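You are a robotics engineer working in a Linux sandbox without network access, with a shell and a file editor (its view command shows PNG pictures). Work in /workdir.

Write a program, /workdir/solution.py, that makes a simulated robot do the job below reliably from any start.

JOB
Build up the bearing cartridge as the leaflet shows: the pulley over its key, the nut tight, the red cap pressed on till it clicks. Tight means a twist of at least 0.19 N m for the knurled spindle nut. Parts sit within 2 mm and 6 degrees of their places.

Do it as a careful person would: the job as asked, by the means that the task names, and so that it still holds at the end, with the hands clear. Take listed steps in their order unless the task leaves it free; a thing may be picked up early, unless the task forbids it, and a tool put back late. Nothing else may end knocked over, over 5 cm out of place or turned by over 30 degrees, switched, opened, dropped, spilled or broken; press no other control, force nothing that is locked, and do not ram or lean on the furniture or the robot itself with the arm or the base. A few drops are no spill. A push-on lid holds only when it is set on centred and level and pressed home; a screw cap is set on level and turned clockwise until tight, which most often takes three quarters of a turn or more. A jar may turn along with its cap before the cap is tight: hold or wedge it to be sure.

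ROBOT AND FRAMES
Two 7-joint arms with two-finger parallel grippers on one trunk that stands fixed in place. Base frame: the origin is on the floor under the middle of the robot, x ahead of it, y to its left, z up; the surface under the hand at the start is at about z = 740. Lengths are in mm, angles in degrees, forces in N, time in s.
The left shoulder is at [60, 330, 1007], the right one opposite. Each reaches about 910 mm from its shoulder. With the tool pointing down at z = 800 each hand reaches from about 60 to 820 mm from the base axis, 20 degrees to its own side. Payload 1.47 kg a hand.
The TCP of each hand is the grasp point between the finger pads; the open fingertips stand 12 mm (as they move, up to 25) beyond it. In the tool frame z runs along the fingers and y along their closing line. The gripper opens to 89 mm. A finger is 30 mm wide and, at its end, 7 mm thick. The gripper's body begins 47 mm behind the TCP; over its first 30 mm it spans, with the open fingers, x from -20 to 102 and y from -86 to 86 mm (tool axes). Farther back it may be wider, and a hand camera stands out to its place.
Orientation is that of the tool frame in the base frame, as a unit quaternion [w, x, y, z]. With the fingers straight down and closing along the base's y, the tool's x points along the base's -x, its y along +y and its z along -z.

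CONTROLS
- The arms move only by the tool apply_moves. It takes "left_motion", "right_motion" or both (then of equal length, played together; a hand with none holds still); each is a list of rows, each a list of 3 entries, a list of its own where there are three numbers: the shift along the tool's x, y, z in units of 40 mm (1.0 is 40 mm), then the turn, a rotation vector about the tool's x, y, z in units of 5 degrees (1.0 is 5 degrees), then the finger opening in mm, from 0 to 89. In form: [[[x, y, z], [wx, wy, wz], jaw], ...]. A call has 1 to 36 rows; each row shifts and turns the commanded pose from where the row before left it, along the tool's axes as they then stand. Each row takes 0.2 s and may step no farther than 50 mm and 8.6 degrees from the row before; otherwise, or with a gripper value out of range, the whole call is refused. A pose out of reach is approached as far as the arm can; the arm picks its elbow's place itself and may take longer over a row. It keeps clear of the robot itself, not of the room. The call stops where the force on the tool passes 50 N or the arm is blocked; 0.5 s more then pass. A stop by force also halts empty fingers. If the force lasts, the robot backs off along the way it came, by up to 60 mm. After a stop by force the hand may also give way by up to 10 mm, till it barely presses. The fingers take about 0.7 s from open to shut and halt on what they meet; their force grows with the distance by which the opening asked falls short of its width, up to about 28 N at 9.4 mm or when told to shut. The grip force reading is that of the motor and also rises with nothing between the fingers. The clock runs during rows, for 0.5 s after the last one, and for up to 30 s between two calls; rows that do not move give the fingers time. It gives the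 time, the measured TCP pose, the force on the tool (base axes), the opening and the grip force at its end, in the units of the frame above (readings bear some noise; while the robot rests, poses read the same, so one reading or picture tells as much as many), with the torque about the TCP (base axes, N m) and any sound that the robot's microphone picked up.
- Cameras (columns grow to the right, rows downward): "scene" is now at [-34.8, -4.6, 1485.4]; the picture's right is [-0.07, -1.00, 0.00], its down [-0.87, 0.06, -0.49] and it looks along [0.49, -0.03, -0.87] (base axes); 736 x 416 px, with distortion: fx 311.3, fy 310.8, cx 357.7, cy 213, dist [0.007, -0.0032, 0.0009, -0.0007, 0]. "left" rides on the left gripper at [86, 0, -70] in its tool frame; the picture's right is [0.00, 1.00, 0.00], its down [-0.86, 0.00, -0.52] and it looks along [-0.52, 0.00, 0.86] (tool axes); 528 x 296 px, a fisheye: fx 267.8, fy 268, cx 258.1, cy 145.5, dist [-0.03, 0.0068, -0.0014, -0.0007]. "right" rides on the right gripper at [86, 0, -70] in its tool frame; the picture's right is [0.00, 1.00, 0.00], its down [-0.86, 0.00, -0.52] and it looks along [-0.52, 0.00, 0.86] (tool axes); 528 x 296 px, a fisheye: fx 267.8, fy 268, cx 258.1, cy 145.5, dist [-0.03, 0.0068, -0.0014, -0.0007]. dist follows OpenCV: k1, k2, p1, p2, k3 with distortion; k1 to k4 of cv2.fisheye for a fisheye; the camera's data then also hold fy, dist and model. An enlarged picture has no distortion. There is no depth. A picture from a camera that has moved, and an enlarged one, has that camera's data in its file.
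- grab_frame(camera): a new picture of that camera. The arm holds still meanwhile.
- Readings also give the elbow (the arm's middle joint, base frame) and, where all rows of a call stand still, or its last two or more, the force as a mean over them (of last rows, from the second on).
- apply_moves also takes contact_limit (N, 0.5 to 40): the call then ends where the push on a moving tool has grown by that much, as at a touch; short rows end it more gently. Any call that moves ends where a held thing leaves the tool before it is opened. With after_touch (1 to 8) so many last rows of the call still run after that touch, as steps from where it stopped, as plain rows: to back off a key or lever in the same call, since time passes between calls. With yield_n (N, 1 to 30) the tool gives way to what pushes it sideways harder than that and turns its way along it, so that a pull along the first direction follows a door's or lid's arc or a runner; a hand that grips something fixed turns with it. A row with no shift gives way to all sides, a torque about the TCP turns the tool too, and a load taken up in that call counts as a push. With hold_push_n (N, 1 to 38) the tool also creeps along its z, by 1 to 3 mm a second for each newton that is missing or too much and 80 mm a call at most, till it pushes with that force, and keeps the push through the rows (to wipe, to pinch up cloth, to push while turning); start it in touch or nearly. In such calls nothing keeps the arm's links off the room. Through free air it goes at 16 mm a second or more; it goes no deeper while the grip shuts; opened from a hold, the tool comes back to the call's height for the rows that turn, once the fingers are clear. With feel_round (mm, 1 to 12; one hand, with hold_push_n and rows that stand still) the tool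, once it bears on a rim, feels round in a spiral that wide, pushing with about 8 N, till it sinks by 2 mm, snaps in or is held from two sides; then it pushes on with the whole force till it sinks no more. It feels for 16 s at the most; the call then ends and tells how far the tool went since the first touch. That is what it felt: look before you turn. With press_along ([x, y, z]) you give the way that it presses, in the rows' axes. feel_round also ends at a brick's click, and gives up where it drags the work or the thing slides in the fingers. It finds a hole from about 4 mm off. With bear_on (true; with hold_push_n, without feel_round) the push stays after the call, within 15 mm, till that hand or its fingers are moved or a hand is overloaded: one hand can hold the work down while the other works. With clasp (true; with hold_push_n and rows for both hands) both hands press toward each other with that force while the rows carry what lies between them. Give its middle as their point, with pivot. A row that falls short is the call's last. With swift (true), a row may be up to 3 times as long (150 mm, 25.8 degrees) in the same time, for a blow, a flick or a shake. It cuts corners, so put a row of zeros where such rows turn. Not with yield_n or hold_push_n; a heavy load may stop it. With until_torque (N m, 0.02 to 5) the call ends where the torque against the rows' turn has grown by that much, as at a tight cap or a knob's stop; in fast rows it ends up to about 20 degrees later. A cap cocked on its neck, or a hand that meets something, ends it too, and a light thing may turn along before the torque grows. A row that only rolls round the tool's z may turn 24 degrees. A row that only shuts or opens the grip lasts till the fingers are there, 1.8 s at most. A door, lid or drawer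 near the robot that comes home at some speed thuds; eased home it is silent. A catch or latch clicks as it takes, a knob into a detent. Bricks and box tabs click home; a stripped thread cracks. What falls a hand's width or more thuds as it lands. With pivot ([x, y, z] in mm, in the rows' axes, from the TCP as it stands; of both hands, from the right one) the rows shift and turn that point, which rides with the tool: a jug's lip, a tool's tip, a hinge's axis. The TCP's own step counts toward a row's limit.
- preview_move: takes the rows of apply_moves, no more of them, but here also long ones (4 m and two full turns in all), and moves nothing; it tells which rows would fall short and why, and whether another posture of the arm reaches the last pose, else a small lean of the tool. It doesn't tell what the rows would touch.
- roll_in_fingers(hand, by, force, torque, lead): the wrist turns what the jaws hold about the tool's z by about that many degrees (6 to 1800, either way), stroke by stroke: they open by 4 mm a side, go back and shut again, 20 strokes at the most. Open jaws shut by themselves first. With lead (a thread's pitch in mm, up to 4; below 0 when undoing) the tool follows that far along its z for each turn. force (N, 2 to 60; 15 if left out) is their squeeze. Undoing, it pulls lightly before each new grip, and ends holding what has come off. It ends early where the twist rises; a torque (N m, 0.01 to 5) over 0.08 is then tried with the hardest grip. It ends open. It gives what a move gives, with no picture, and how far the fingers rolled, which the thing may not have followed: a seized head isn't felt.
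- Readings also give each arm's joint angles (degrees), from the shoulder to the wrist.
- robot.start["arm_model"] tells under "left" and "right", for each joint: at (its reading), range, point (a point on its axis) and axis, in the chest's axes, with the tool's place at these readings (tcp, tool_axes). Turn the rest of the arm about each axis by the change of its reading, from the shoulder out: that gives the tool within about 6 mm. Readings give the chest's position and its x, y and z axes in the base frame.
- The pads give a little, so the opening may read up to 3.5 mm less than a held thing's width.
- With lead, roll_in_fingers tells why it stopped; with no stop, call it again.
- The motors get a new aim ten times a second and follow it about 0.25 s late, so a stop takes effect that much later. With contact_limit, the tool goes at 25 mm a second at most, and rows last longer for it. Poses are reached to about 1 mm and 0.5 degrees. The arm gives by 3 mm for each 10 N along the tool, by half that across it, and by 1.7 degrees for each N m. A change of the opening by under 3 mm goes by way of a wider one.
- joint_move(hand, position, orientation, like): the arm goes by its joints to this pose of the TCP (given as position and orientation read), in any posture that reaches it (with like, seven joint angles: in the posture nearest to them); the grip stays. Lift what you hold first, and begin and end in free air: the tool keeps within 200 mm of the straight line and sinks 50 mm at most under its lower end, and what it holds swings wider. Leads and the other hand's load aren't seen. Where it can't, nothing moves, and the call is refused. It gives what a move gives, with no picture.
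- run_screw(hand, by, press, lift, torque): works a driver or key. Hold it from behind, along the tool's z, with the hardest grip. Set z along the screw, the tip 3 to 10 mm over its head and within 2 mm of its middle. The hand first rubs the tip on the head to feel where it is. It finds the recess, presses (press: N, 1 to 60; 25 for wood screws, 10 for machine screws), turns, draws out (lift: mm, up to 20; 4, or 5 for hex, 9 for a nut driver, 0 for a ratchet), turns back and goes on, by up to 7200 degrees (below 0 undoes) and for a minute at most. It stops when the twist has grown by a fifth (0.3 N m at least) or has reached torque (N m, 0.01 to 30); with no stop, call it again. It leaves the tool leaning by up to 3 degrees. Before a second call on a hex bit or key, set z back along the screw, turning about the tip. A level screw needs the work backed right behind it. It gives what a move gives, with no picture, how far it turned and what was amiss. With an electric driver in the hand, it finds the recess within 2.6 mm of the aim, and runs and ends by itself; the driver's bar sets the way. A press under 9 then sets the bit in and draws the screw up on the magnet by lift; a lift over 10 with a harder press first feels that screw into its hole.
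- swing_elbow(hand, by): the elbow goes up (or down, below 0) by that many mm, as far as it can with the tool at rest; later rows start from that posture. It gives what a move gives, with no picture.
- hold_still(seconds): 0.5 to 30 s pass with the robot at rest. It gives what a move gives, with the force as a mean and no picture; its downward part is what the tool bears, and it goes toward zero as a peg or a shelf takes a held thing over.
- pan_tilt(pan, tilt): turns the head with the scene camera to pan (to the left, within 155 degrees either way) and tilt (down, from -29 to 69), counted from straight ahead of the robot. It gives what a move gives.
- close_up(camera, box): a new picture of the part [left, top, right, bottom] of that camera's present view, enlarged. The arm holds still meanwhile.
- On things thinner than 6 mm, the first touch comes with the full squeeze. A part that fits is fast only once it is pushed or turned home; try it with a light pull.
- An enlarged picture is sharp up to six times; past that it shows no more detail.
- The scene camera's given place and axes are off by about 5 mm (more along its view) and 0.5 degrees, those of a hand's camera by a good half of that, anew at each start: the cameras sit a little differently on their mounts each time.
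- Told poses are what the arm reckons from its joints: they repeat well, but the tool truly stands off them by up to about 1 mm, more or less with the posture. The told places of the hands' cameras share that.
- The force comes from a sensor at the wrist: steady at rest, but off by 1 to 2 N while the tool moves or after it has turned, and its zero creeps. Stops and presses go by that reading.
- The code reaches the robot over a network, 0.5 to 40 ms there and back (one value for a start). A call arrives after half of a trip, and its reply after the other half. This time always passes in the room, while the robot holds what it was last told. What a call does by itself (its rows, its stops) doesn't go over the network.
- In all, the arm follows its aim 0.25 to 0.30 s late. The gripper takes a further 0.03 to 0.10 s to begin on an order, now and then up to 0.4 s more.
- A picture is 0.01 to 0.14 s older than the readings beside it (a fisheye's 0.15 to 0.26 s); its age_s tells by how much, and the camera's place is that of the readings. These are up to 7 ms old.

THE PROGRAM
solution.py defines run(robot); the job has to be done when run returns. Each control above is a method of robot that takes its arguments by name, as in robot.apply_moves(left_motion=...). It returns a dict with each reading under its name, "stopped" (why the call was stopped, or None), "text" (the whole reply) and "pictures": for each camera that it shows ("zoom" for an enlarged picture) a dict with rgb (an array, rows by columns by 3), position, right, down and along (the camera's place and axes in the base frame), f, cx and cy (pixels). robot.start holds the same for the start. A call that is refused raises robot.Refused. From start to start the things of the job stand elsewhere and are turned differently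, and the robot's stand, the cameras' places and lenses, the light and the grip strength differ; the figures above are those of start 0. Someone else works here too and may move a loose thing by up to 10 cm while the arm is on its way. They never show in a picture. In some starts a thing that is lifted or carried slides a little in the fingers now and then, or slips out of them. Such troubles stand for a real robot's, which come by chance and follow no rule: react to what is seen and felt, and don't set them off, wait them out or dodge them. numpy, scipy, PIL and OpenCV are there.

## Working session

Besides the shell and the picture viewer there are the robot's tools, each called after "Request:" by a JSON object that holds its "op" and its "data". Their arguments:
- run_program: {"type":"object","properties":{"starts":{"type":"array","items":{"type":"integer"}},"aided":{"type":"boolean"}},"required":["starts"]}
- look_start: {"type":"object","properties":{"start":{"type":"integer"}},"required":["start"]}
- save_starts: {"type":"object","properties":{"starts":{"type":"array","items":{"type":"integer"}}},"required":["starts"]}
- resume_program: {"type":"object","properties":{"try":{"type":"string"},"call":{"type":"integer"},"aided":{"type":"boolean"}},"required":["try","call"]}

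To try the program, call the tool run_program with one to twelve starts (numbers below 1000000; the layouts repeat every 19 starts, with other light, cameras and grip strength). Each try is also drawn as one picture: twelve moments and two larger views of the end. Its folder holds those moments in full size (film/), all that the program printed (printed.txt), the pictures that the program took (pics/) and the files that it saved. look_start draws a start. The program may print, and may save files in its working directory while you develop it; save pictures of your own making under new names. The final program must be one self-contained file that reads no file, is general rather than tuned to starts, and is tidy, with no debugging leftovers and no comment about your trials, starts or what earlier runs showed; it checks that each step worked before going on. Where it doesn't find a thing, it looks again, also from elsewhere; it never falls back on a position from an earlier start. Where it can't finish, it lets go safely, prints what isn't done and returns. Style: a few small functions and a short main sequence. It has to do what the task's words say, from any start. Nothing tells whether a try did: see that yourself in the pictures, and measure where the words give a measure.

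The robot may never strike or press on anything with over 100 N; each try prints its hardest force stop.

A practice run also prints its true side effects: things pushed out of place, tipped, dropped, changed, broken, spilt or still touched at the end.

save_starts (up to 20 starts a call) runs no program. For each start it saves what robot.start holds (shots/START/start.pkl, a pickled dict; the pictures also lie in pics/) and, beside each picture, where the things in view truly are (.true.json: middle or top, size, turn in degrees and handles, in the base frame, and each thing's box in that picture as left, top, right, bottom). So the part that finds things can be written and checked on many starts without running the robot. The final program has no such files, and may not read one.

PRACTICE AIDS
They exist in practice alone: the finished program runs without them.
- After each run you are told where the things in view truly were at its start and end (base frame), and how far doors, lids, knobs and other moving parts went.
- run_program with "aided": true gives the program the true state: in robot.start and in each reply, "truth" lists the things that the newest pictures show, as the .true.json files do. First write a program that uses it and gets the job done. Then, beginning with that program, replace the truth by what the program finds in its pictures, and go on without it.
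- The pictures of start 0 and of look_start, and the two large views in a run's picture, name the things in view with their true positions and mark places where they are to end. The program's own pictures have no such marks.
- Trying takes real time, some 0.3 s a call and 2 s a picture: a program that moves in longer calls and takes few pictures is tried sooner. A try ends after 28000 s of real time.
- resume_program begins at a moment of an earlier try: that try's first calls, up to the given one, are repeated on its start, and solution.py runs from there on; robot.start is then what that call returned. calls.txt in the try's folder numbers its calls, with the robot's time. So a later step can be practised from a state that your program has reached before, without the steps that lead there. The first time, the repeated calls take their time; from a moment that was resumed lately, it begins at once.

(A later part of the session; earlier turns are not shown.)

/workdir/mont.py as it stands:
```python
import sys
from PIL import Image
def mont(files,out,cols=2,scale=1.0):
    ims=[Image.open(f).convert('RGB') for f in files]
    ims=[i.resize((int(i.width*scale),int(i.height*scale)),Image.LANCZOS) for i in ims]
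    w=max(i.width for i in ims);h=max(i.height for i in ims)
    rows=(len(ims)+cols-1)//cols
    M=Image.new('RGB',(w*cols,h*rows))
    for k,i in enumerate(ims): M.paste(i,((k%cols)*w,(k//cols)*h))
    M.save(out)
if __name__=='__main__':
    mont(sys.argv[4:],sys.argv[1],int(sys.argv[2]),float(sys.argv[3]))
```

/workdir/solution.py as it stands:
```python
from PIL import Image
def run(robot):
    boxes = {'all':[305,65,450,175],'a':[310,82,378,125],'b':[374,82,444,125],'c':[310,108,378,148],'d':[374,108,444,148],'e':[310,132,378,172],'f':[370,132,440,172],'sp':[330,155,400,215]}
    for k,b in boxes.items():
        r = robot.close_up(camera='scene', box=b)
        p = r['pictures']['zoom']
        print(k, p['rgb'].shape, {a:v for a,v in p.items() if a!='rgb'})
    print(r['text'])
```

View /tmp/m.png

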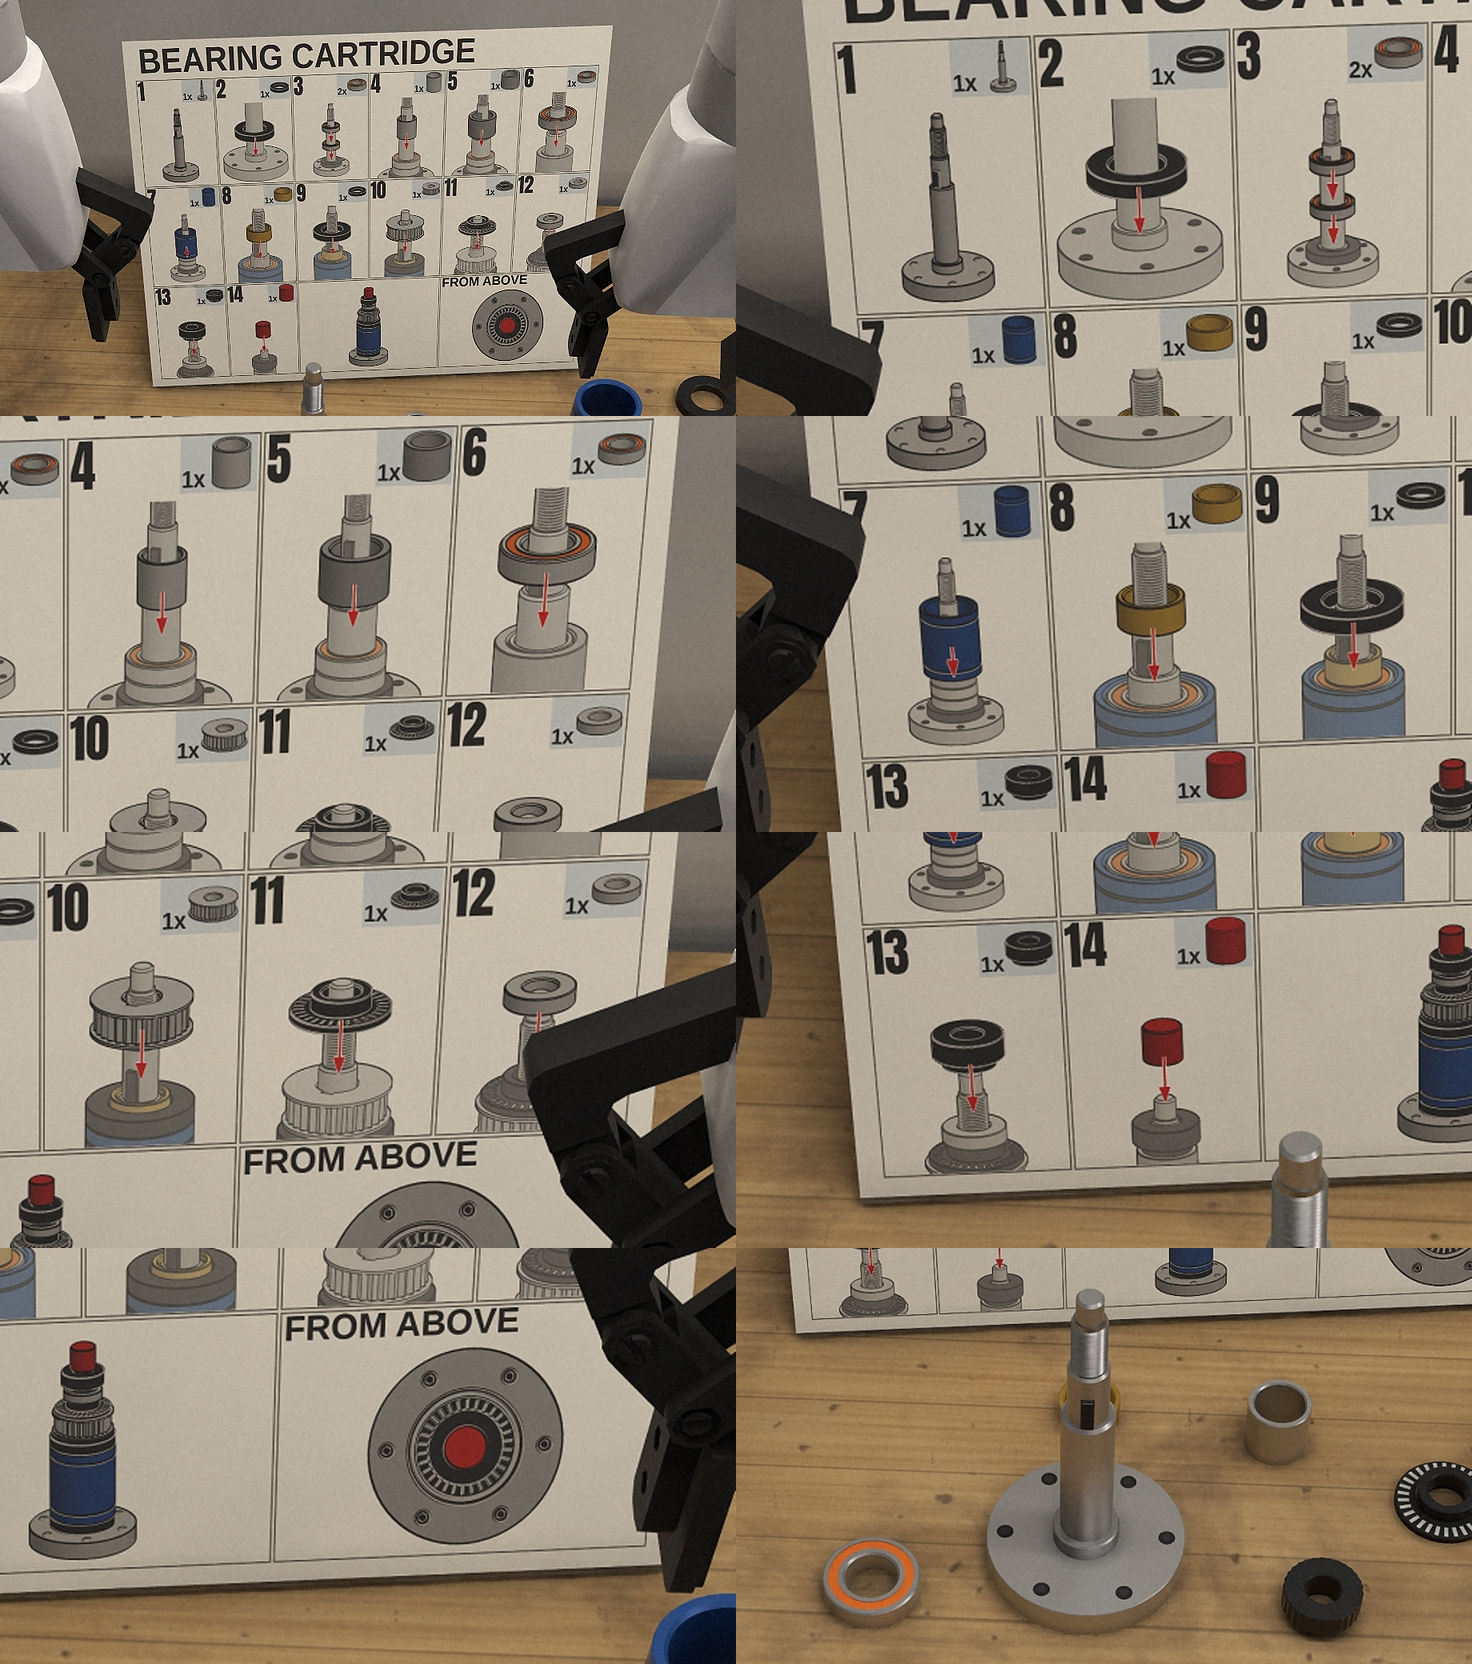

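View /workdir/runs/003_start1/film.png

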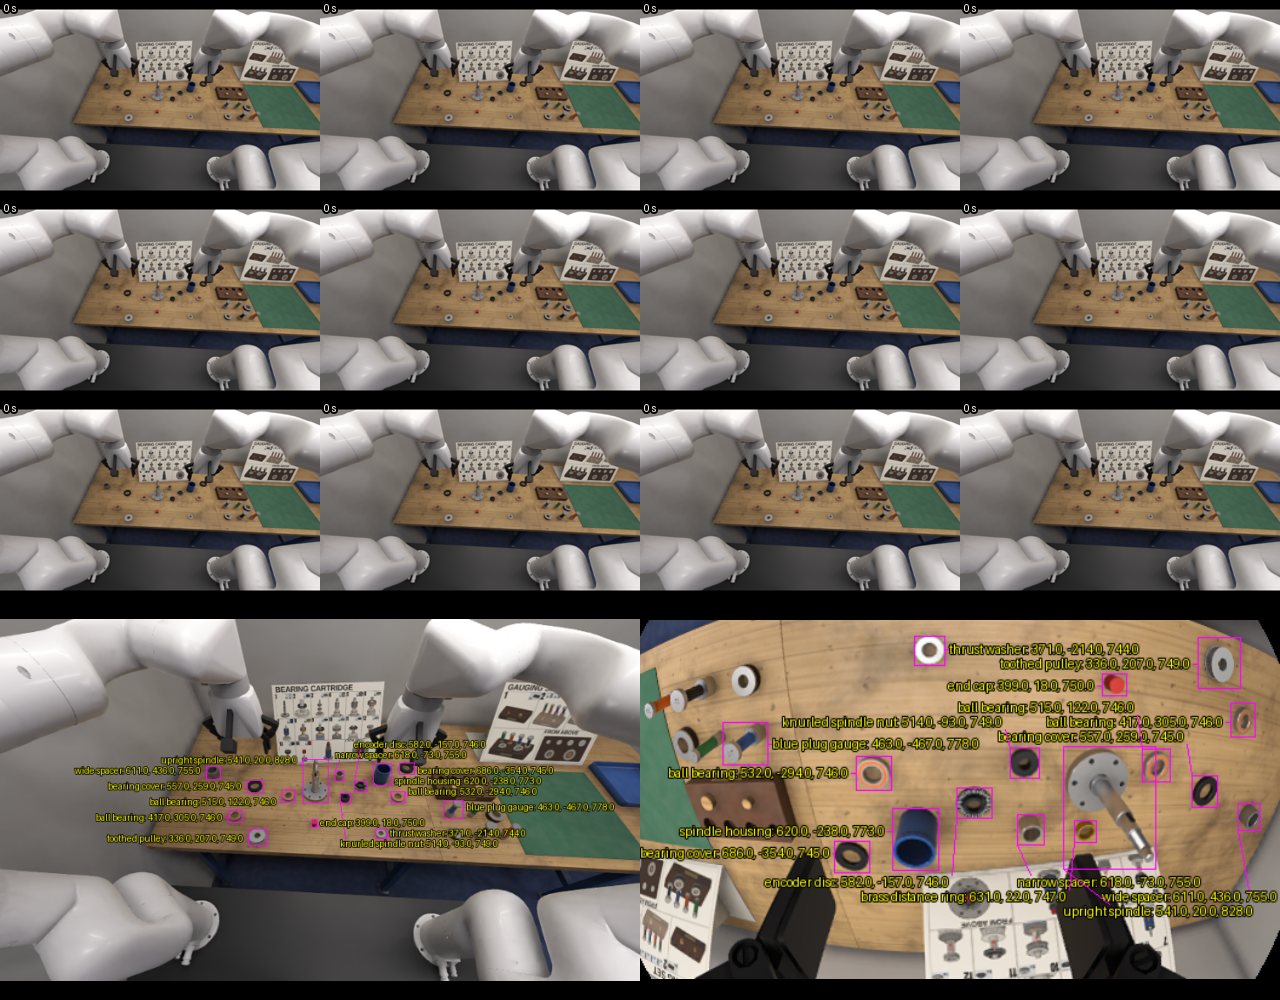

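```bash
cd /workdir; python3 - <<'EOF'
from PIL import Image
import pickle
M=Image.new('RGB',(4*440,5*260))
for s in range(19):
    d=pickle.load(open(f'shots/{s}/start.pkl','rb'))
    im=Image.fromarray(d['pictures']['scene']['rgb']).crop((140,40,580,300))
    M.paste(im,((s%4)*440,(s//4)*260))
    print(s,d['left_position'],d['right_position'],d['head pan, tilt'],d['chest position'],d['left_orientation'],d['left_joint angles'],d['right_joint angles'])
M.save('/tmp/m.png')
EOF
```

```text
0 [368.9, 131.4, 1074.4] [423.5, -186.8, 1008.6] [-3.9, 60.9] [0.2, -0.1, 1007.0] [0.0, 0.0, 1.0, 0.0] [61.1, -23.8, -22.6, 120.5, -9.0, 81.7, -138.4] [81.3, -28.2, -50.3, 126.1, -22.2, 74.0, -139.0]
1 [423.1, 187.7, 1073.5] [422.4, -188.6, 1059.3] [2.8, 56.0] [0.1, 0.1, 1007.0] [0.0, 0.0, 1.0, 0.0] [38.5, -17.9, -14.4, 117.0, -4.5, 80.4, -154.4] [82.1, -29.2, -47.9, 118.8, -21.5, 82.4, -138.9]
2 [262.9, 541.9, 1103.9] [444.8, -126.7, 1026.0] [4.0, 50.6] [-0.2, 0.2, 1007.0] [-0.001, 0.001, 1.0, 0.0] [-37.6, -35.3, -5.7, 125.7, -3.4, 89.6, 137.7] [46.3, -8.7, -17.2, 116.2, -2.7, 72.2, -149.9]
3 [413.0, 208.4, 1082.3] [363.2, -145.2, 1083.2] [1.2, 51.3] [-0.0, -0.0, 1007.1] [0.0, 0.0, 1.0, 0.0] [37.4, -21.1, -14.9, 118.2, -5.4, 82.3, -155.8] [59.4, -26.1, -21.7, 120.9, -9.4, 83.7, -139.3]
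4 [440.5, 141.3, 1024.1] [574.7, -288.9, 1005.0] [-0.5, 56.0] [0.1, 0.1, 1007.1] [0.0, -0.001, 1.0, 0.0] [47.3, -10.9, -19.3, 118.5, -3.8, 71.9, -150.4] [117.2, -46.2, -85.6, 98.1, -46.1, 87.5, -143.9]
5 [442.3, 136.9, 1048.5] [407.9, -218.7, 1030.4] [2.2, 54.6] [-0.0, 0.1, 1007.0] [0.0, -0.002, 1.0, -0.001] [47.7, -10.6, -19.1, 114.2, -3.5, 75.8, -150.1] [78.6, -36.2, -47.2, 126.9, -26.1, 80.5, -137.9]
6 [438.9, 148.0, 1008.8] [394.5, -241.8, 1108.6] [13.8, 61.6] [0.1, -0.2, 1007.2] [-0.001, -0.002, 1.0, 0.001] [40.0, -11.0, -13.2, 121.4, -2.7, 69.4, -151.9] [77.0, -38.5, -41.5, 116.4, -24.5, 94.1, -139.5]
7 [447.7, 291.0, 1005.8] [459.9, -51.1, 1107.5] [4.0, 57.5] [-0.1, -0.0, 1006.9] [0.0, 0.0, 1.0, 0.0] [41.0, -19.8, -31.1, 127.4, -10.7, 70.1, -164.8] [26.9, 2.6, 8.3, 90.8, -0.4, 86.7, -144.8]
8 [438.9, 146.6, 1015.8] [431.9, -166.0, 1020.4] [-2.6, 59.6] [0.2, -0.1, 1007.1] [0.0, -0.001, 1.0, 0.0] [84.4, -18.7, -51.8, 120.0, -15.3, 72.4, -141.2] [82.7, -23.4, -50.5, 121.9, -18.6, 74.3, -140.2]
9 [445.0, 127.4, 1063.0] [404.5, -225.6, 1065.4] [-3.1, 60.0] [0.0, 0.0, 1006.9] [0.002, 0.0, 1.0, -0.001] [53.4, -9.6, -23.4, 110.7, -3.9, 78.0, -148.9] [77.3, -36.5, -44.3, 122.1, -24.5, 86.1, -139.0]
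10 [439.1, 145.8, 1026.2] [409.8, -215.0, 1092.1] [-8.4, 58.6] [0.1, 0.0, 1007.0] [0.0, -0.001, 1.0, 0.0] [40.1, -11.2, -13.0, 118.8, -2.6, 72.2, -151.8] [79.2, -33.5, -44.2, 116.3, -22.7, 89.2, -139.5]
11 [433.8, 160.5, 1033.6] [397.9, -236.1, 1059.3] [-12.5, 59.5] [0.1, -0.1, 1007.0] [0.0, 0.0, 1.0, 0.0] [39.5, -13.6, -13.5, 119.8, -3.3, 73.5, -152.8] [64.1, -33.2, -36.7, 125.1, -19.3, 83.0, -145.5]
12 [450.1, 106.3, 1049.9] [405.6, -222.6, 1042.5] [-14.5, 57.4] [-0.1, 0.0, 1007.0] [-0.001, -0.001, 1.0, 0.0] [27.4, -5.8, 2.2, 109.7, 0.3, 76.1, -150.4] [77.8, -36.6, -45.9, 125.5, -25.6, 82.6, -138.3]
13 [378.5, 100.7, 1090.1] [380.3, -263.7, 1095.6] [-3.8, 54.3] [-0.0, -0.1, 1006.9] [-0.001, 0.0, 1.0, 0.0] [50.9, -16.9, -12.7, 113.5, -3.7, 83.1, -140.8] [63.1, -38.4, -34.7, 121.9, -20.7, 91.0, -145.8]
14 [344.9, 186.1, 1112.7] [428.8, -174.7, 1048.4] [6.4, 58.0] [-0.0, 0.0, 1007.0] [0.0, -0.001, 1.0, -0.001] [58.6, -33.1, -21.8, 120.4, -11.7, 90.7, -140.0] [84.1, -26.5, -49.9, 118.7, -20.4, 79.7, -138.9]
15 [428.2, 174.8, 1028.2] [412.8, -209.3, 1036.5] [-2.8, 51.9] [-0.1, 0.2, 1007.1] [0.0, 0.001, 1.0, 0.001] [73.3, -21.8, -43.1, 122.1, -15.3, 74.8, -143.7] [65.2, -27.3, -37.8, 125.5, -16.7, 77.3, -145.6]
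16 [369.3, 130.5, 1078.4] [496.4, -281.3, 1025.4] [-4.4, 55.4] [-0.1, -0.0, 1007.0] [0.0, -0.001, 1.0, 0.0] [43.9, -21.7, -8.9, 119.8, -3.3, 81.7, -143.9] [92.7, -33.7, -69.6, 113.7, -31.7, 80.9, -147.5]
17 [391.8, 245.1, 1080.8] [429.4, -172.7, 1055.8] [-2.0, 60.3] [-0.1, -0.2, 1006.7] [0.0, 0.0, 1.0, 0.0] [35.2, -27.6, -15.9, 123.2, -7.3, 83.5, -158.2] [84.1, -26.0, -49.6, 117.3, -19.8, 80.8, -139.2]
18 [444.0, 130.0, 1009.3] [360.0, -154.5, 1089.5] [-0.4, 51.7] [0.3, 0.0, 1007.1] [0.0, 0.0, 1.0, 0.0] [54.0, -9.3, -24.8, 119.0, -4.1, 69.5, -149.1] [61.3, -28.1, -23.3, 120.9, -10.8, 85.3, -138.6]
```

View /tmp/m.png

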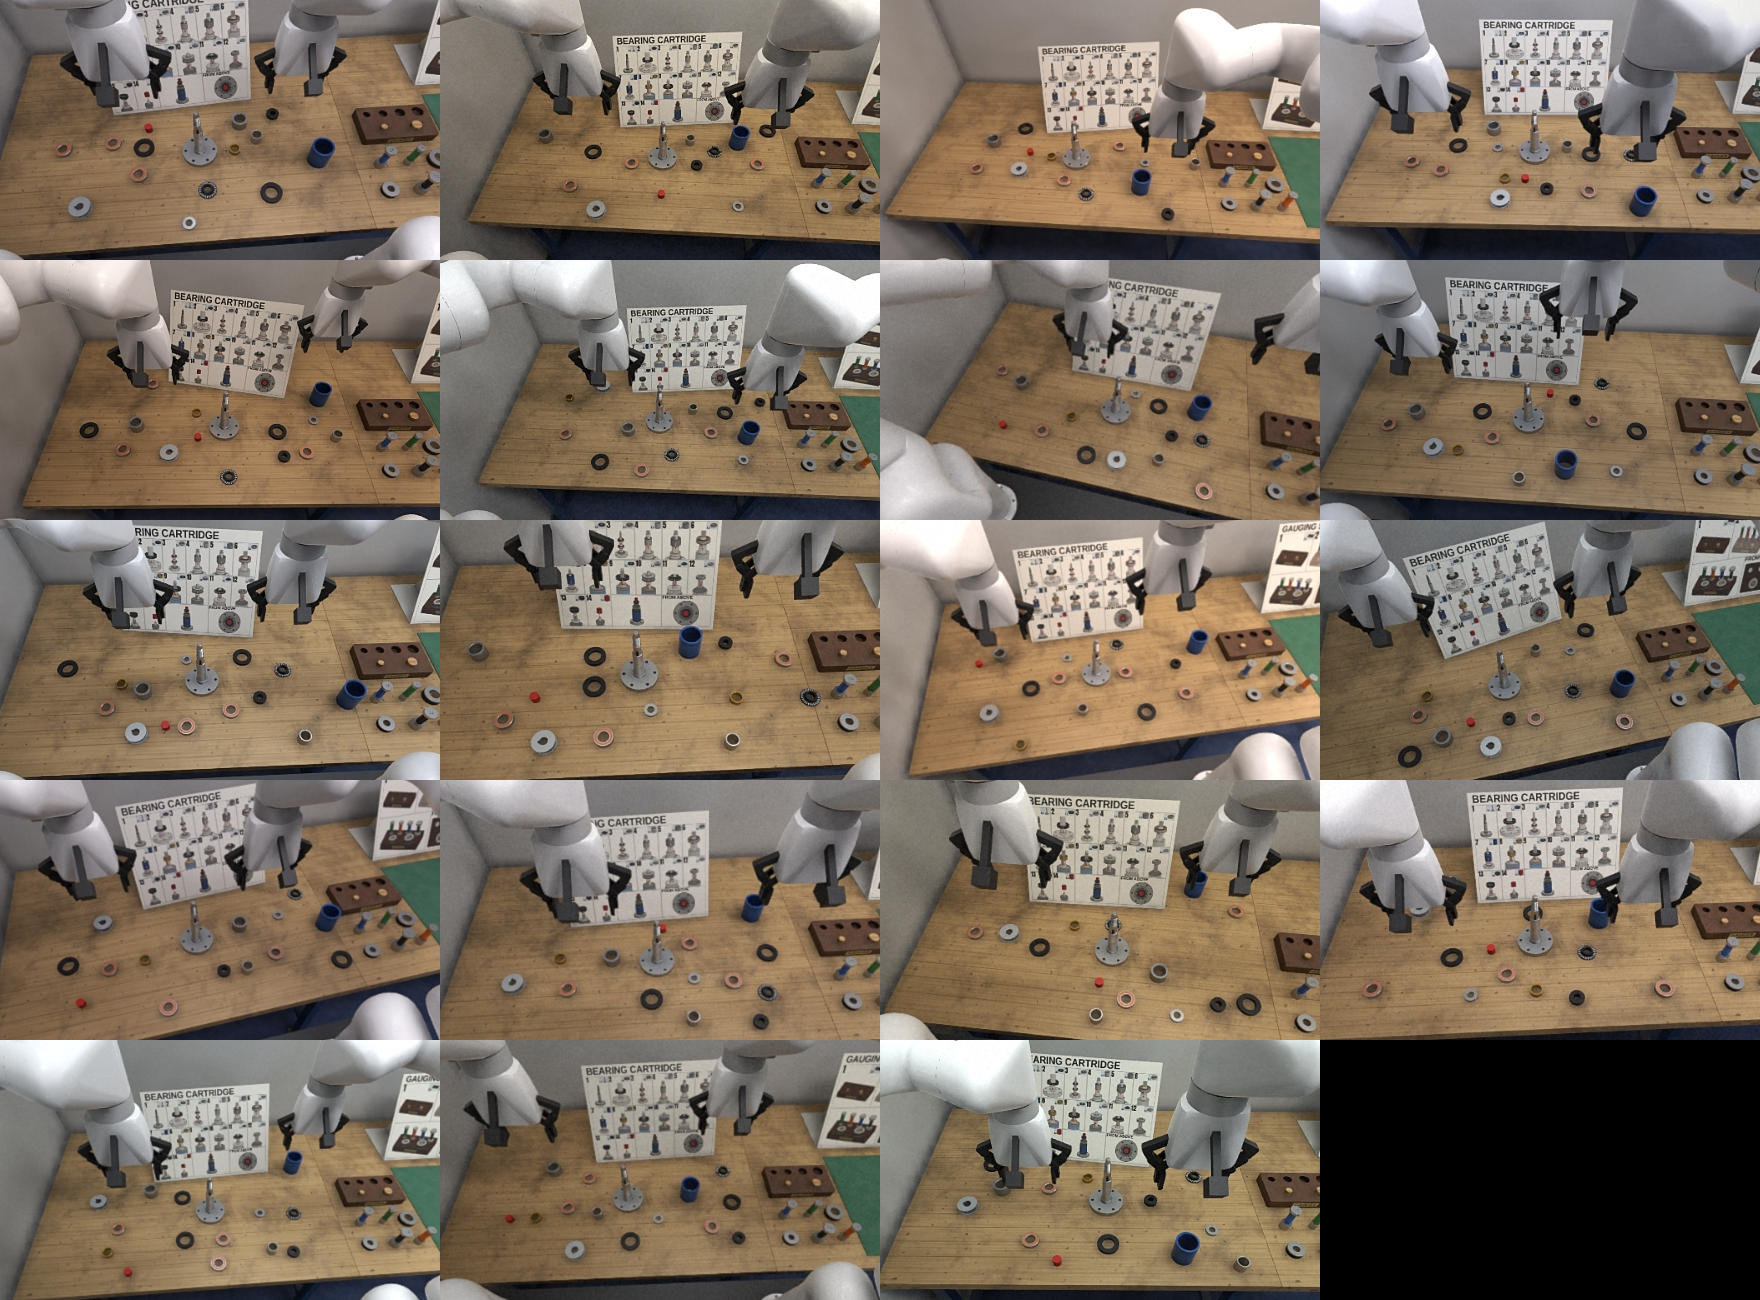

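```bash
cd /workdir; mkdir -p dev; python3 - <<'EOF'
import json
seen=set()
for s in range(19):
    for c in ['scene','left','right']:
        d=json.load(open(f'/workdir/shots/{s}/pics/000_{c}.true.json'))
        for t in d['things']:
            if ('leaf' in t['name'] or 'gauge' in t['name'] and s<3) and (s,t['name']) not in seen:
                seen.add((s,t['name'])); print(s,t)
EOF
cat > dev/base.py <<'EOF'
import numpy as np, cv2, pickle
from scipy.spatial.transform import Rotation as Rot
np.set_printoptions(precision=2, suppress=True, linewidth=160)

def down(yaw, tilt=0.0):
    """tool pointing down, camera side (tool x) toward azimuth yaw; tilt>0 lifts the camera side"""
    c, s = np.cos(np.radians(yaw)), np.sin(np.radians(yaw))
    R = np.array([[c, s, 0], [s, -c, 0], [0, 0, -1.0]])
    return R @ Rot.from_rotvec([0, tilt, 0], degrees=True).as_matrix()

def project(pic, P):
    P = np.asarray(P, float) - pic['position']
    x, y, z = P @ pic['right'], P @ pic['down'], P @ pic['along']
    if pic.get('model') == 'fisheye':
        r = np.hypot(x, y) + 1e-9
        t = np.arctan2(r, z); k = pic['dist']
        td = t * (1 + k[0]*t**2 + k[1]*t**4 + k[2]*t**6 + k[3]*t**8)
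        a, b = x * td / r, y * td / r
    else:
        a, b = x / z, y / z
        if 'dist' in pic:
            k1, k2, p1, p2, k3 = pic['dist']; r2 = a*a + b*b
            g = 1 + k1*r2 + k2*r2**2 + k3*r2**3
            a, b = a*g + 2*p1*a*b + p2*(r2 + 2*a*a), b*g + p1*(r2 + 2*b*b) + 2*p2*a*b
    return np.stack([pic['f']*a + pic['cx'], pic.get('fy', pic['f'])*b + pic['cy']], -1)

class Arm:
    last = None
    def __init__(s, robot, side):
        s.robot, s.side = robot, side
        Arm.last = robot.start
        s.jaw = 89
    def get(s, k): return np.array(Arm.last[s.side + '_' + k])
    @property
    def pos(s): return s.get('position')
    @property
    def R(s): return Rot.from_quat(s.get('orientation'), scalar_first=True).as_matrix()
    def rows(s, rows, **kw):
        r = s.robot.apply_moves(**{s.side + '_motion': rows}, **kw)
        Arm.last = r
        return r
    def path(s, pos, R=None, step=35, turn=8):
        p0, R0 = s.pos, s.R
        R = R0 if R is None else R
        d = np.asarray(pos, float) - p0
        w = Rot.from_matrix(R0.T @ R).as_rotvec(degrees=True)
        n = int(max(1, np.ceil(np.linalg.norm(d)/step), np.ceil(np.linalg.norm(w)/turn)))
        rows = []
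        for i in range(n):
            Ri = R0 @ Rot.from_rotvec(w*i/n, degrees=True).as_matrix()
            rows.append([(Ri.T @ d / n / 40).tolist(), (w/n/5).tolist(), float(s.jaw)])
        return rows
    def move(s, pos, R=None, jaw=None, step=35, turn=8, rest=0, **kw):
        if jaw is not None: s.jaw = jaw
        rows = s.path(pos, R, step, turn) + s.still(rest)
        for i in range(0, len(rows), 36):
            r = s.rows(rows[i:i+36], **kw)
            if r['stopped']: break
        return r
    def still(s, n): return [[[0,0,0],[0,0,0],float(s.jaw)]]*n
    def grip(s, jaw, n=1, **kw):
        s.jaw = jaw
        return s.rows(s.still(n), **kw)
    def say(s, tag=''):
        r = Arm.last
        extra = [l for l in r['text'].split('\n') if not l.startswith(('left_','right_','time','chest','head','pictures'))]
        print(tag, 't', r['time'], s.pos, 'F', s.get('wrist_force'), 'T', r[s.side+'_wrist_torque'], 'w', s.get('width'), 'g', s.get('grip_force'), extra)
    def cam(s):
        p = dict(s.robot.start['pictures'][s.side]) if s.side in s.robot.start.get('pictures', {}) else dict(f=267.8, cx=258.1, cy=145.5, fy=268.0, dist=[-0.03,0.0068,-0.0014,-0.0007], model='fisheye')
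        R = s.R
        p.update(position=s.pos + R @ [86,0,-70], right=R @ [0,1,0], down=R @ [-0.856,0,-0.517], along=R @ [-0.517,0,0.856])
        return p
    def zoom(s, P, rad):
        c = s.cam()
        pts = np.asarray(P) + rad*np.array([c['right'], -c['right'], c['down'], -c['down']])
        uv = project(c, pts)
        lo, hi = np.maximum(uv.min(0), 0), np.minimum(uv.max(0), [528, 296])
        r = s.robot.close_up(camera=s.side, box=[int(lo[0]), int(lo[1]), int(hi[0]), int(hi[1])])
        return r['pictures']['zoom']

def truth(r, name):
    t = r['truth']
    t = t['things'] if isinstance(t, dict) else t
    return [x for x in t if name in x['name']]
EOF
cat > dev/e1.py <<'EOF'

def run(robot):
    L, Rr = Arm(robot, 'left'), Arm(robot, 'right')
    print(str(robot.start['truth'])[:300])
    sp = np.array(truth(robot.start, 'upright')[0]['centre'])
    cov = np.array(truth(robot.start, 'cover')[0]['centre'])
    r = Rr.move([350,-400,1050], down(135)); Rr.say('park'); print(r.keys(), r['pictures'].keys()); print(r['text'])
    L.move([sp[0], sp[1], 950], down(200)); L.say('over'); print(L.get('joint angles'))
    p = L.zoom([sp[0], sp[1], 890], 40); print({k:v for k,v in p.items() if k!='rgb'}, p['rgb'].shape)
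    p = L.zoom([sp[0], sp[1], 850], 30)
    p = L.zoom([sp[0], sp[1], 760], 55)
    L.move([cov[0], cov[1], 950], down(220)); L.say('over cover')
    L.move([cov[0], cov[1], 830], down(220), jaw=75); L.say('low')
    p = L.zoom(cov, 40)
    L.move([cov[0], cov[1], 740+21.2+1.5], down(220), step=20); L.say('down')
    L.grip(45); L.say('grip')
    L.move([cov[0], cov[1], 950], down(220)); L.say('up')
    L.move([sp[0], sp[1], 950], down(200)); L.say('over')
    p = L.zoom([sp[0], sp[1], 930], 40)
    L.move([sp[0], sp[1], 900], down(200), contact_limit=5); L.say('in')
    L.move([sp[0], sp[1], 860], down(200), contact_limit=4, step=2); L.say('in')
    L.move(L.pos+[0,0,2], down(200)); L.say('back')
    robot.grab_frame(camera='left')
    L.grip(70, 3); L.say('open')
    L.move([sp[0], sp[1], 950], down(200)); L.say('over')
    p = L.zoom([sp[0], sp[1], 760], 55)
EOF
cat dev/base.py dev/e1.py > solution.py
```

```text
0 {'name': 'blue plug gauge', 'centre': [363.0, -467.0, 778.0], 'size': [28.0, 28.0, 76.0], 'yaw': -84.0, 'tilt': 0, 'foot_top_z': [740.0, 816.0], 'box': [513, 186, 537, 209]}
1 {'name': 'blue plug gauge', 'centre': [463.0, -467.0, 778.0], 'size': [28.0, 28.0, 76.0], 'yaw': -84.0, 'tilt': 0, 'foot_top_z': [740.0, 816.0], 'box': [510, 208, 532, 229]}
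2 {'name': 'blue plug gauge', 'centre': [563.0, -367.0, 778.0], 'size': [28.0, 28.0, 76.0], 'yaw': -84.0, 'tilt': 0, 'foot_top_z': [740.0, 816.0], 'box': [478, 206, 495, 228]}
2 {'name': 'small ring gauge', 'centre': [483.0, -367.0, 748.0], 'size': [43.0, 43.0, 16.0], 'yaw': -84.0, 'tilt': 0, 'foot_top_z': [740.0, 756.0], 'box': [480, 237, 497, 251]}
4 {'name': 'leaflet', 'centre': [753.0, -56.0, 873.0], 'size': [420.0, 193.0, 265.0], 'yaw': -101.0, 'tilt': 0, 'foot_top_z': [740.0, 1005.0], 'box': [308, 70, 444, 179]}
6 {'name': 'leaflet', 'centre': [677.0, 49.0, 873.0], 'size': [420.0, 193.0, 265.0], 'yaw': -89.0, 'tilt': 0, 'foot_top_z': [740.0, 1005.0], 'box': [332, 58, 481, 171]}
7 {'name': 'leaflet', 'centre': [744.0, 125.0, 873.0], 'size': [420.0, 193.0, 265.0], 'yaw': -91.0, 'tilt': 0, 'foot_top_z': [740.0, 1005.0], 'box': [265, 57, 404, 166]}
8 {'name': 'leaflet', 'centre': [722.0, 54.0, 873.0], 'size': [420.0, 193.0, 265.0], 'yaw': -97.0, 'tilt': 0, 'foot_top_z': [740.0, 1005.0], 'box': [262, 45, 403, 158]}
9 {'name': 'leaflet', 'centre': [691.0, 18.0, 873.0], 'size': [420.0, 193.0, 265.0], 'yaw': -93.0, 'tilt': 0, 'foot_top_z': [740.0, 1005.0], 'box': [256, 26, 423, 150]}
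10 {'name': 'leaflet', 'centre': [772.0, -76.0, 873.0], 'size': [420.0, 193.0, 265.0], 'yaw': -89.0, 'tilt': 0, 'foot_top_z': [740.0, 1005.0], 'box': [272, 57, 403, 162]}
12 {'name': 'leaflet', 'centre': [761.0, -143.0, 873.0], 'size': [420.0, 193.0, 265.0], 'yaw': -87.0, 'tilt': 0, 'foot_top_z': [740.0, 1005.0], 'box': [255, 43, 405, 170]}
```

Request:
{"op": "run_program", "data": {"starts": [1], "aided": true}}

```text
start 1: the program ran to its end; ended at 25 s after 20 calls; force stops 0; side effects: none; picture: runs/004_start1/film.png
truly, at the start (base frame, mm): bearing cover middle [557.0, 259.0, 745.0], turned -1.0 degrees; ball bearing middle [417.0, 305.0, 746.0], turned 14.0 degrees; ball bearing middle [515.0, 122.0, 746.0], turned -112.0 degrees; narrow spacer middle [618.0, -73.0, 755.0], turned -105.0 degrees; wide spacer middle [611.0, 436.0, 755.0], turned -67.0 degrees; ball bearing middle [532.0, -294.0, 746.0], turned -15.0 degrees; spindle housing middle [620.0, -238.0, 773.0], turned -111.0 degrees; brass distance ring middle [631.0, 22.0, 747.0], turned 166.0 degrees; bearing cover middle [686.0, -354.0, 745.0], turned 37.0 degrees; toothed pulley middle [336.0, 207.0, 749.0], turned 3.0 degrees; encoder disc middle [582.0, -157.0, 746.0], turned 88.0 degrees; thrust washer middle [371.0, -214.0, 744.0], turned 26.0 degrees; knurled spindle nut middle [514.0, -93.0, 749.0], turned 109.0 degrees; end cap middle [399.0, 18.0, 750.0], turned 69.0 degrees; upright spindle middle [541.0, 20.0, 828.0], turned -90.0 degrees; blue plug gauge middle [463.0, -467.0, 778.0], turned -84.0 degrees
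truly, at the end (base frame, mm): bearing cover middle [541.0, 20.0, 761.0], turned -19.0 degrees; ball bearing middle [417.0, 305.0, 746.0], turned 14.0 degrees; ball bearing middle [515.0, 122.0, 746.0], turned -112.0 degrees; narrow spacer middle [618.0, -73.0, 755.0], turned -105.0 degrees; wide spacer middle [611.0, 436.0, 755.0], turned -67.0 degrees; ball bearing middle [532.0, -294.0, 746.0], turned -15.0 degrees; spindle housing middle [620.0, -238.0, 773.0], turned -111.0 degrees; brass distance ring middle [631.0, 22.0, 747.0], turned 166.0 degrees; bearing cover middle [686.0, -354.0, 745.0], turned 37.0 degrees; toothed pulley middle [336.0, 207.0, 749.0], turned 3.0 degrees; encoder disc middle [582.0, -157.0, 746.0], turned 88.0 degrees; thrust washer middle [371.0, -214.0, 744.0], turned 26.0 degrees; knurled spindle nut middle [514.0, -93.0, 749.0], turned 109.0 degrees; end cap middle [399.0, 18.0, 750.0], turned 69.0 degrees; upright spindle middle [541.0, 20.0, 828.0], turned -90.0 degrees; leaflet middle [795.0, -19.0, 873.0], turned -84.0 degrees
-510.0, 1215.8]
right joints allow a turn about the tool's z of: [360.0, -110.0]
chest position: [0.1, 0.1, 1007.0]
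chest axes: [[1.0, -0.0001, 0.0], [0.0001, 1.0, 0.0], [0.0, 0.0, 1.0]]
head pan, tilt: [2.8, 56.0]
over t 4.7 [541.   20.3 951.3] F [-0.2 -0.3  0.6] T [0.03, -0.04, 0.0] w 89.0 g 0.1 ["left joints allow a turn about the tool's z of: [50.0, -330.0]"]
[  40.8   20.4   -9.6   93.5    3.7   66.2 -129.4]
{'position': array([ 459.6,   -9.8, 1020.8]), 'right': array([-0.35,  0.94, -0.  ]), 'down': array([0.8 , 0.3 , 0.52]), 'along': array([ 0.49,  0.18, -0.85]), 'f': 1006.3, 'cx': 266.3, 'cy': 228.6, 'age_s': 0.222} (528, 528, 3)
over cover t 6.8 [557.8 259.1 950.9] F [-0.6 -0.5 -0.3] T [0.07, -0.1, 0.0] w 89.0 g 0.0 ["left joints allow a turn about the tool's z of: [40.0, -310.0]"]
low t 8.1 [556.8 259.2 829.2] F [-0.8 -0.2 -0.4] T [0.01, -0.11, 0.01] w 74.9 g 0.0 ["left joints allow a turn about the tool's z of: [40.0, -350.0]"]
down t 9.7 [557.  258.5 763.4] F [-0.5 -0.3 -0.2] T [0.03, -0.08, 0.0] w 74.9 g 0.0 ["left joints allow a turn about the tool's z of: [80.0, -350.0]"]
grip t 10.8 [557.3 259.1 763.8] F [-0.3 -0.7 -0.5] T [0.03, -0.09, -0.01] w 57.6 g 25.3 ["left joints allow a turn about the tool's z of: [80.0, -350.0]"]
up t 12.6 [555.7 259.5 948.9] F [-0.6 -0.3 -1.9] T [0.03, -0.1, 0.0] w 57.6 g 24.9 ["left joints allow a turn about the tool's z of: [40.0, -310.0]"]
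over t 14.7 [542.2  19.6 951.4] F [-0.4 -0.3 -1.8] T [0.03, -0.06, 0.0] w 57.6 g 25.1 ["left joints allow a turn about the tool's z of: [50.0, -330.0]"]
in t 17.3 [540.8  19.9 899.9] F [ 0.  -0.2 -0.9] T [0.02, -0.01, -0.01] w 57.6 g 24.8 ["left joints allow a turn about the tool's z of: [50.0, -330.0]"]
in t 21.4 [540.5  20.1 869.3] F [-0.6  0.5  0.4] T [-0.02, 0.0, 0.02] w 57.6 g 25.0 ["left joints allow a turn about the tool's z of: [50.0, -330.0]", "stopped in row 18 (left hand): the force on the tool changed by as much as was asked; the commanded pose now lies on the row's line, as far along as the tool got"]
back t 22.1 [540.6  20.2 870.9] F [ 0.  -0.2 -1.3] T [0.04, 0.01, 0.0] w 57.6 g 24.9 ["left joints allow a turn about the tool's z of: [50.0, -330.0]"]
open t 23.5 [540.9  20.  871.2] F [ 0.1  0.  -0.1] T [0.0, 0.02, -0.01] w 70.4 g 0.0 ["left joints allow a turn about the tool's z of: [50.0, -330.0]", 'heard: thud']
over t 24.7 [540.6  20.3 949.9] F [ 0.3 -0.2 -0.3] T [0.01, 0.05, 0.0] w 70.4 g 0.1 ["left joints allow a turn about the tool's z of: [50.0, -330.0]"]
```

```bash
cd /workdir; ls runs/*/pics | tail -40; cat $(ls -d runs/* | tail -1)/calls.txt | cut -c1-150
```

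```text
000_scene.json
000_scene.png
001_zoom.json
001_zoom.png
002_zoom.json
002_zoom.png
003_zoom.json
003_zoom.png
004_zoom.json
004_zoom.png
005_zoom.json
005_zoom.png
006_zoom.json
006_zoom.png
007_zoom.json
007_zoom.png
008_zoom.json
008_zoom.png

runs/004_start1/pics:
000_left.json
000_left.png
000_right.json
000_right.png
000_scene.json
000_scene.png
003_zoom.json
003_zoom.png
004_zoom.json
004_zoom.png
005_zoom.json
005_zoom.png
009_zoom.json
009_zoom.png
015_zoom.json
015_zoom.png
020_left.json
020_left.png
023_zoom.json
023_zoom.png
1 2.0 s apply_moves
2 4.7 s apply_moves
3 4.7 s close_up
4 4.8 s close_up
5 4.8 s close_up
6 6.8 s apply_moves
7 8.1 s apply_moves
8 8.1 s close_up
9 9.7 s apply_moves
10 10.8 s apply_moves
11 12.6 s apply_moves
12 14.7 s apply_moves
13 14.7 s close_up
14 17.3 s apply_moves
15 21.4 s apply_moves
16 22.1 s apply_moves
17 22.2 s grab_frame
18 23.5 s apply_moves
19 24.7 s apply_moves
20 24.7 s close_up
```

```bash
cd /workdir; d=runs/004_start1; head -c 1500 $d/printed.txt; python3 mont.py /tmp/m.png 3 1.0 $d/pics/*zoom.png; ls $d/film
```

```text
[{'name': 'bearing cover', 'centre': [557.0, 259.0, 745.0], 'size': [58.0, 58.0, 10.0], 'yaw': -1.0, 'tilt': 0, 'foot_top_z': [740.0, 750.0]}, {'name': 'ball bearing', 'centre': [417.0, 305.0, 746.0], 'size': [47.0, 47.0, 12.0], 'yaw': 14.0, 'tilt': 0, 'foot_top_z': [740.0, 752.0]}, {'name': 'ball b
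park t 2.0 [ 349.7 -400.6 1050.1] F [0.2 0.3 0.6] T [-0.03, 0.0, 0.0] w 89.0 g 0.2 ["right joints allow a turn about the tool's z of: [360.0, -110.0]"]
dict_keys(['stopped', 'text', 'time', 'left_position', 'left_orientation', 'left_wrist_force', 'left_wrist_torque', 'left_width', 'left_grip_force', 'left_joint angles', 'left_elbow', 'right_position', 'right_orientation', 'right_wrist_force', 'right_wrist_torque', 'right_width', 'right_grip_force', 'right_joint angles', 'right_elbow', "right joints allow a turn about the tool's z of", 'chest position', 'chest axes', 'head pan, tilt', 'truth', 'pictures']) dict_keys([])
time: 2.0
left_position: [423.1, 187.5, 1073.4]
left_orientation: [0.0, 0.0, 1.0, 0.0]
left_wrist_force: [0.4, -0.1, -0.1]
left_wrist_torque: [0.02, 0.05, 0.0]
left_width: 89.0
left_grip_force: 0.1
left_joint angles: [38.5, -17.9, -14.4, 117.0, -4.5, 80.4, -154.4]
left_elbow: [36.1, 366.1, 1300.9]
right_position: [349.7, -400.6, 1050.1]
right_orientation: [-0.002, 0.381, 0.925, 0.001]
right_wrist_force: [0.2, 0.3, 0.6]
right_wrist_torque: [-0.03, 0.0, 0.0]
right_width: 89.0
right_grip_force: 0.2
right_joint angles: [49.0, -52.9, -40.0, 132.5, -30.7, 92.7, -114.5]
ri00_0s.png
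01_0s.png
02_7s.png
03_7s.png
04_7s.png
05_13s.png
06_13s.png
07_21s.png
08_21s.png
09_21s.png
10_25s.png
11_25s.png
```

View /tmp/m.png

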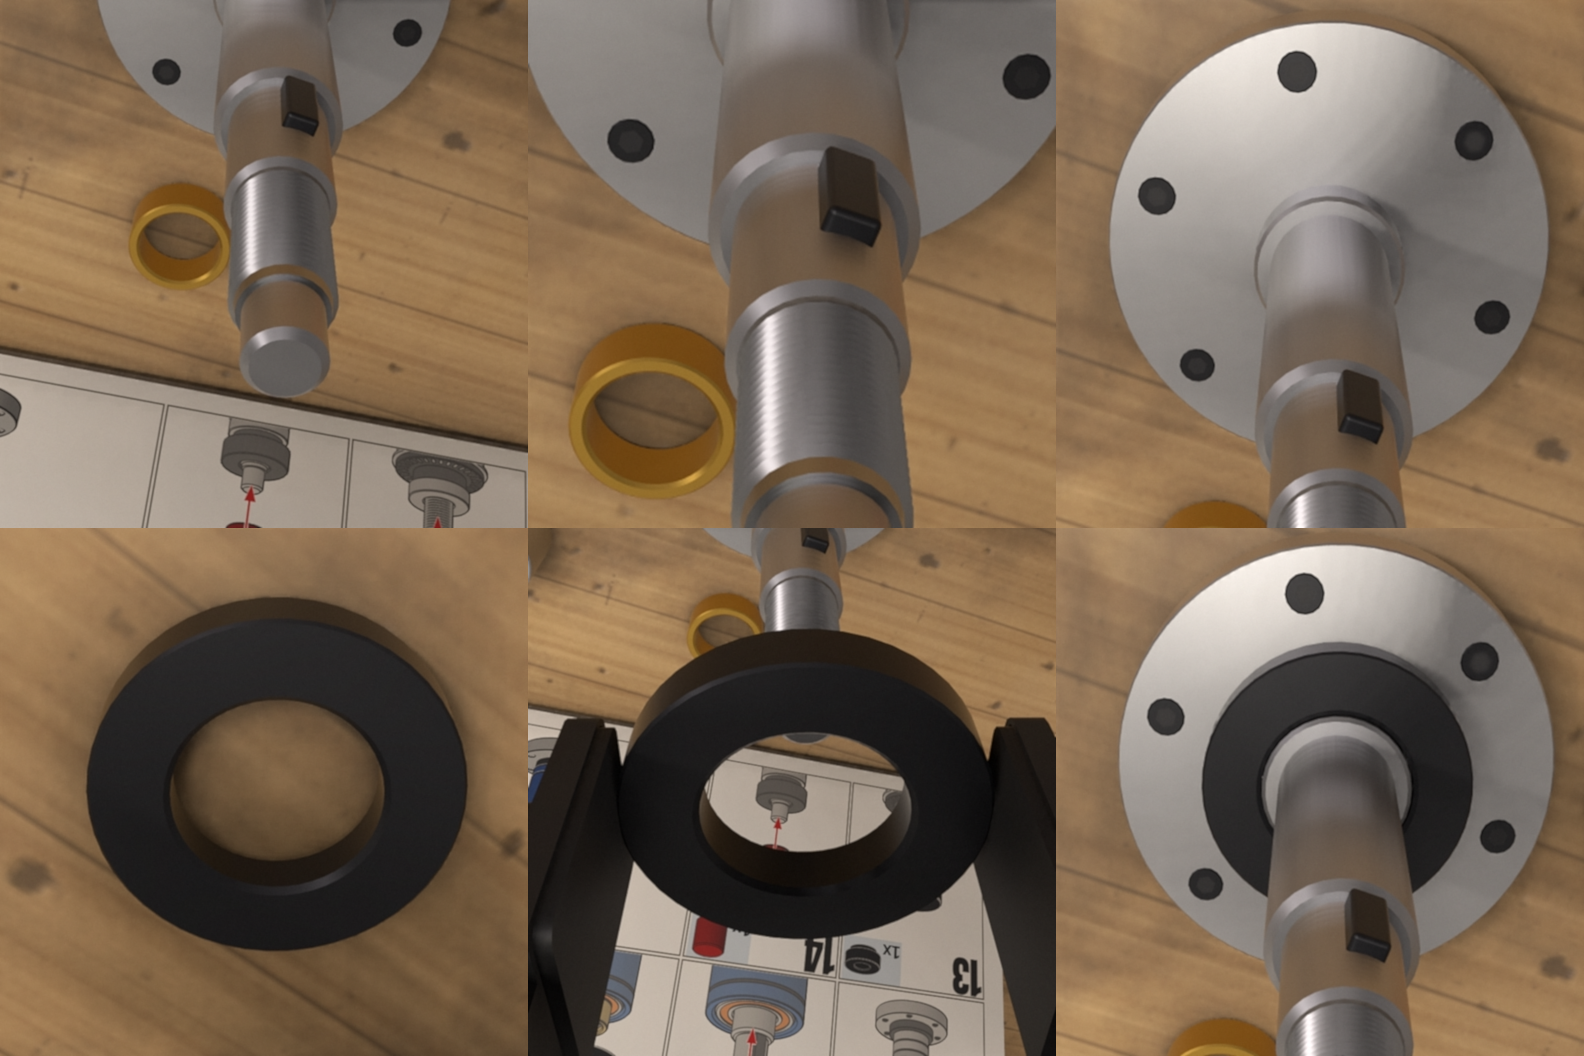

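```bash
cd /workdir; python3 - <<'EOF'
s=open('dev/base.py').read()
s=s.replace("""        s.jaw = 89
""","""        s.jaw = 89 if s.get('grip_force') < 3 else 0
        s.cp, s.cR = s.pos, s.R
""",1)
a=s.index("    def path("); b=s.index("    def still(")
s=s[:a]+'''    def move(s, pos, R=None, jaw=None, step=30, turn=5.2, rest=0, ease=True, **kw):
        if jaw is not None: s.jaw = jaw
        p0, R0 = s.cp, s.cR
        R = R0 if R is None else R
        d = np.asarray(pos, float) - p0
        w = Rot.from_matrix(R0.T @ R).as_rotvec(degrees=True)
        n = int(max(1, np.ceil(np.linalg.norm(d)/step), np.ceil(np.linalg.norm(w)/turn)))
        t = np.linspace(0, 1, n + 1)
        if ease and not kw: t = (1 - np.cos(np.pi*np.linspace(0, 1, n + 2)))/2
        rows = []
        for a, b in zip(t, t[1:]):
            Ri = R0 @ Rot.from_rotvec(w*a, degrees=True).as_matrix()
            rows.append([(Ri.T @ d * (b-a) / 40).tolist(), (w*(b-a)/5).tolist(), float(s.jaw)])
        rows += s.still(rest)
        s.cp, s.cR = p0 + d, R
        for i in range(0, len(rows), 36):
            r = s.rows(rows[i:i+36], **kw)
            if r['stopped']:
                s.cp = p0 + d*((s.pos - p0) @ d)/max(d @ d, 1e-9)
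                if np.linalg.norm(w) > 1: s.cR = s.R
                break
        if 'yield_n' in kw or 'hold_push_n' in kw: s.sync()
        return r
    def sync(s): s.cp, s.cR = s.pos, s.R
'''+s[b:]
s=s.replace("('left_','right_',","('left','right',").replace("extra = [l for","extra = [l[:230].replace('the force on the tool changed by as much as was asked; the commanded pose now lies on the row\\'s line, as far along as the tool got','touch') for")
open('dev/base.py','w').write(s)
EOF
cat > dev/e2.py <<'EOF'

def tip(w): return np.sqrt(55**2 - (w/2 - 9)**2) - 30
PARTS = [('cover',557,259,58,10,756,'L',220),('b1',417,305,47,12,766,'L',220),('b2',515,122,47,12,778,'L',240),
 ('narrow',618,-73,32,30,790,'R',200),('wide',611,436,46,30,790,'L',220),('b3',532,-294,47,12,820,'R',170),('housing',620,-238,58,67,766,'R',170),
 ('ring',631,22,32,14,832,'L',225),('cover2',686,-354,58,10,833,'R',160),('pulley',336,207,52,18,846,'L',200)]
def run(robot):
    L, Rr = Arm(robot, 'left'), Arm(robot, 'right')
    sp = np.array([541, 20.0])
    park = {'L':([400,330,1000], down(200)), 'R':([400,-330,1000], down(160))}
    Rr.move(*park['R'])
    for name,x,y,od,h,seat,side,yaw in PARTS:
        A = L if side == 'L' else Rr
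        A.move([x,y,1000], down(yaw), jaw=od+16)
        A.move([x,y,740+h+40], rest=2)
        A.zoom([x,y,740+h-3], od*0.62)
        z = 740 + max(1.5, h-14) + tip(od)
        A.move([x,y,z], step=15)
        A.grip(od-12); A.say(name+' grip')
        off = z - 740
        A.move([x,y,930+off])
        A.move([*sp,930+off], park[side][1], rest=2)
        A.zoom([*sp,930+h-3], od*0.62)
        if name == 'pulley': break
        A.move([*sp,max(872, seat+off-2)], step=5, contact_limit=5); A.say('  in')
        print('   bottom', A.pos[2]-off)
        A.grip(od+10, 2); A.say('  open')
        A.move([*sp,950])
        A.move(*park[side])
EOF
cat dev/base.py dev/e2.py > solution.py
```

```text
(no output)
```

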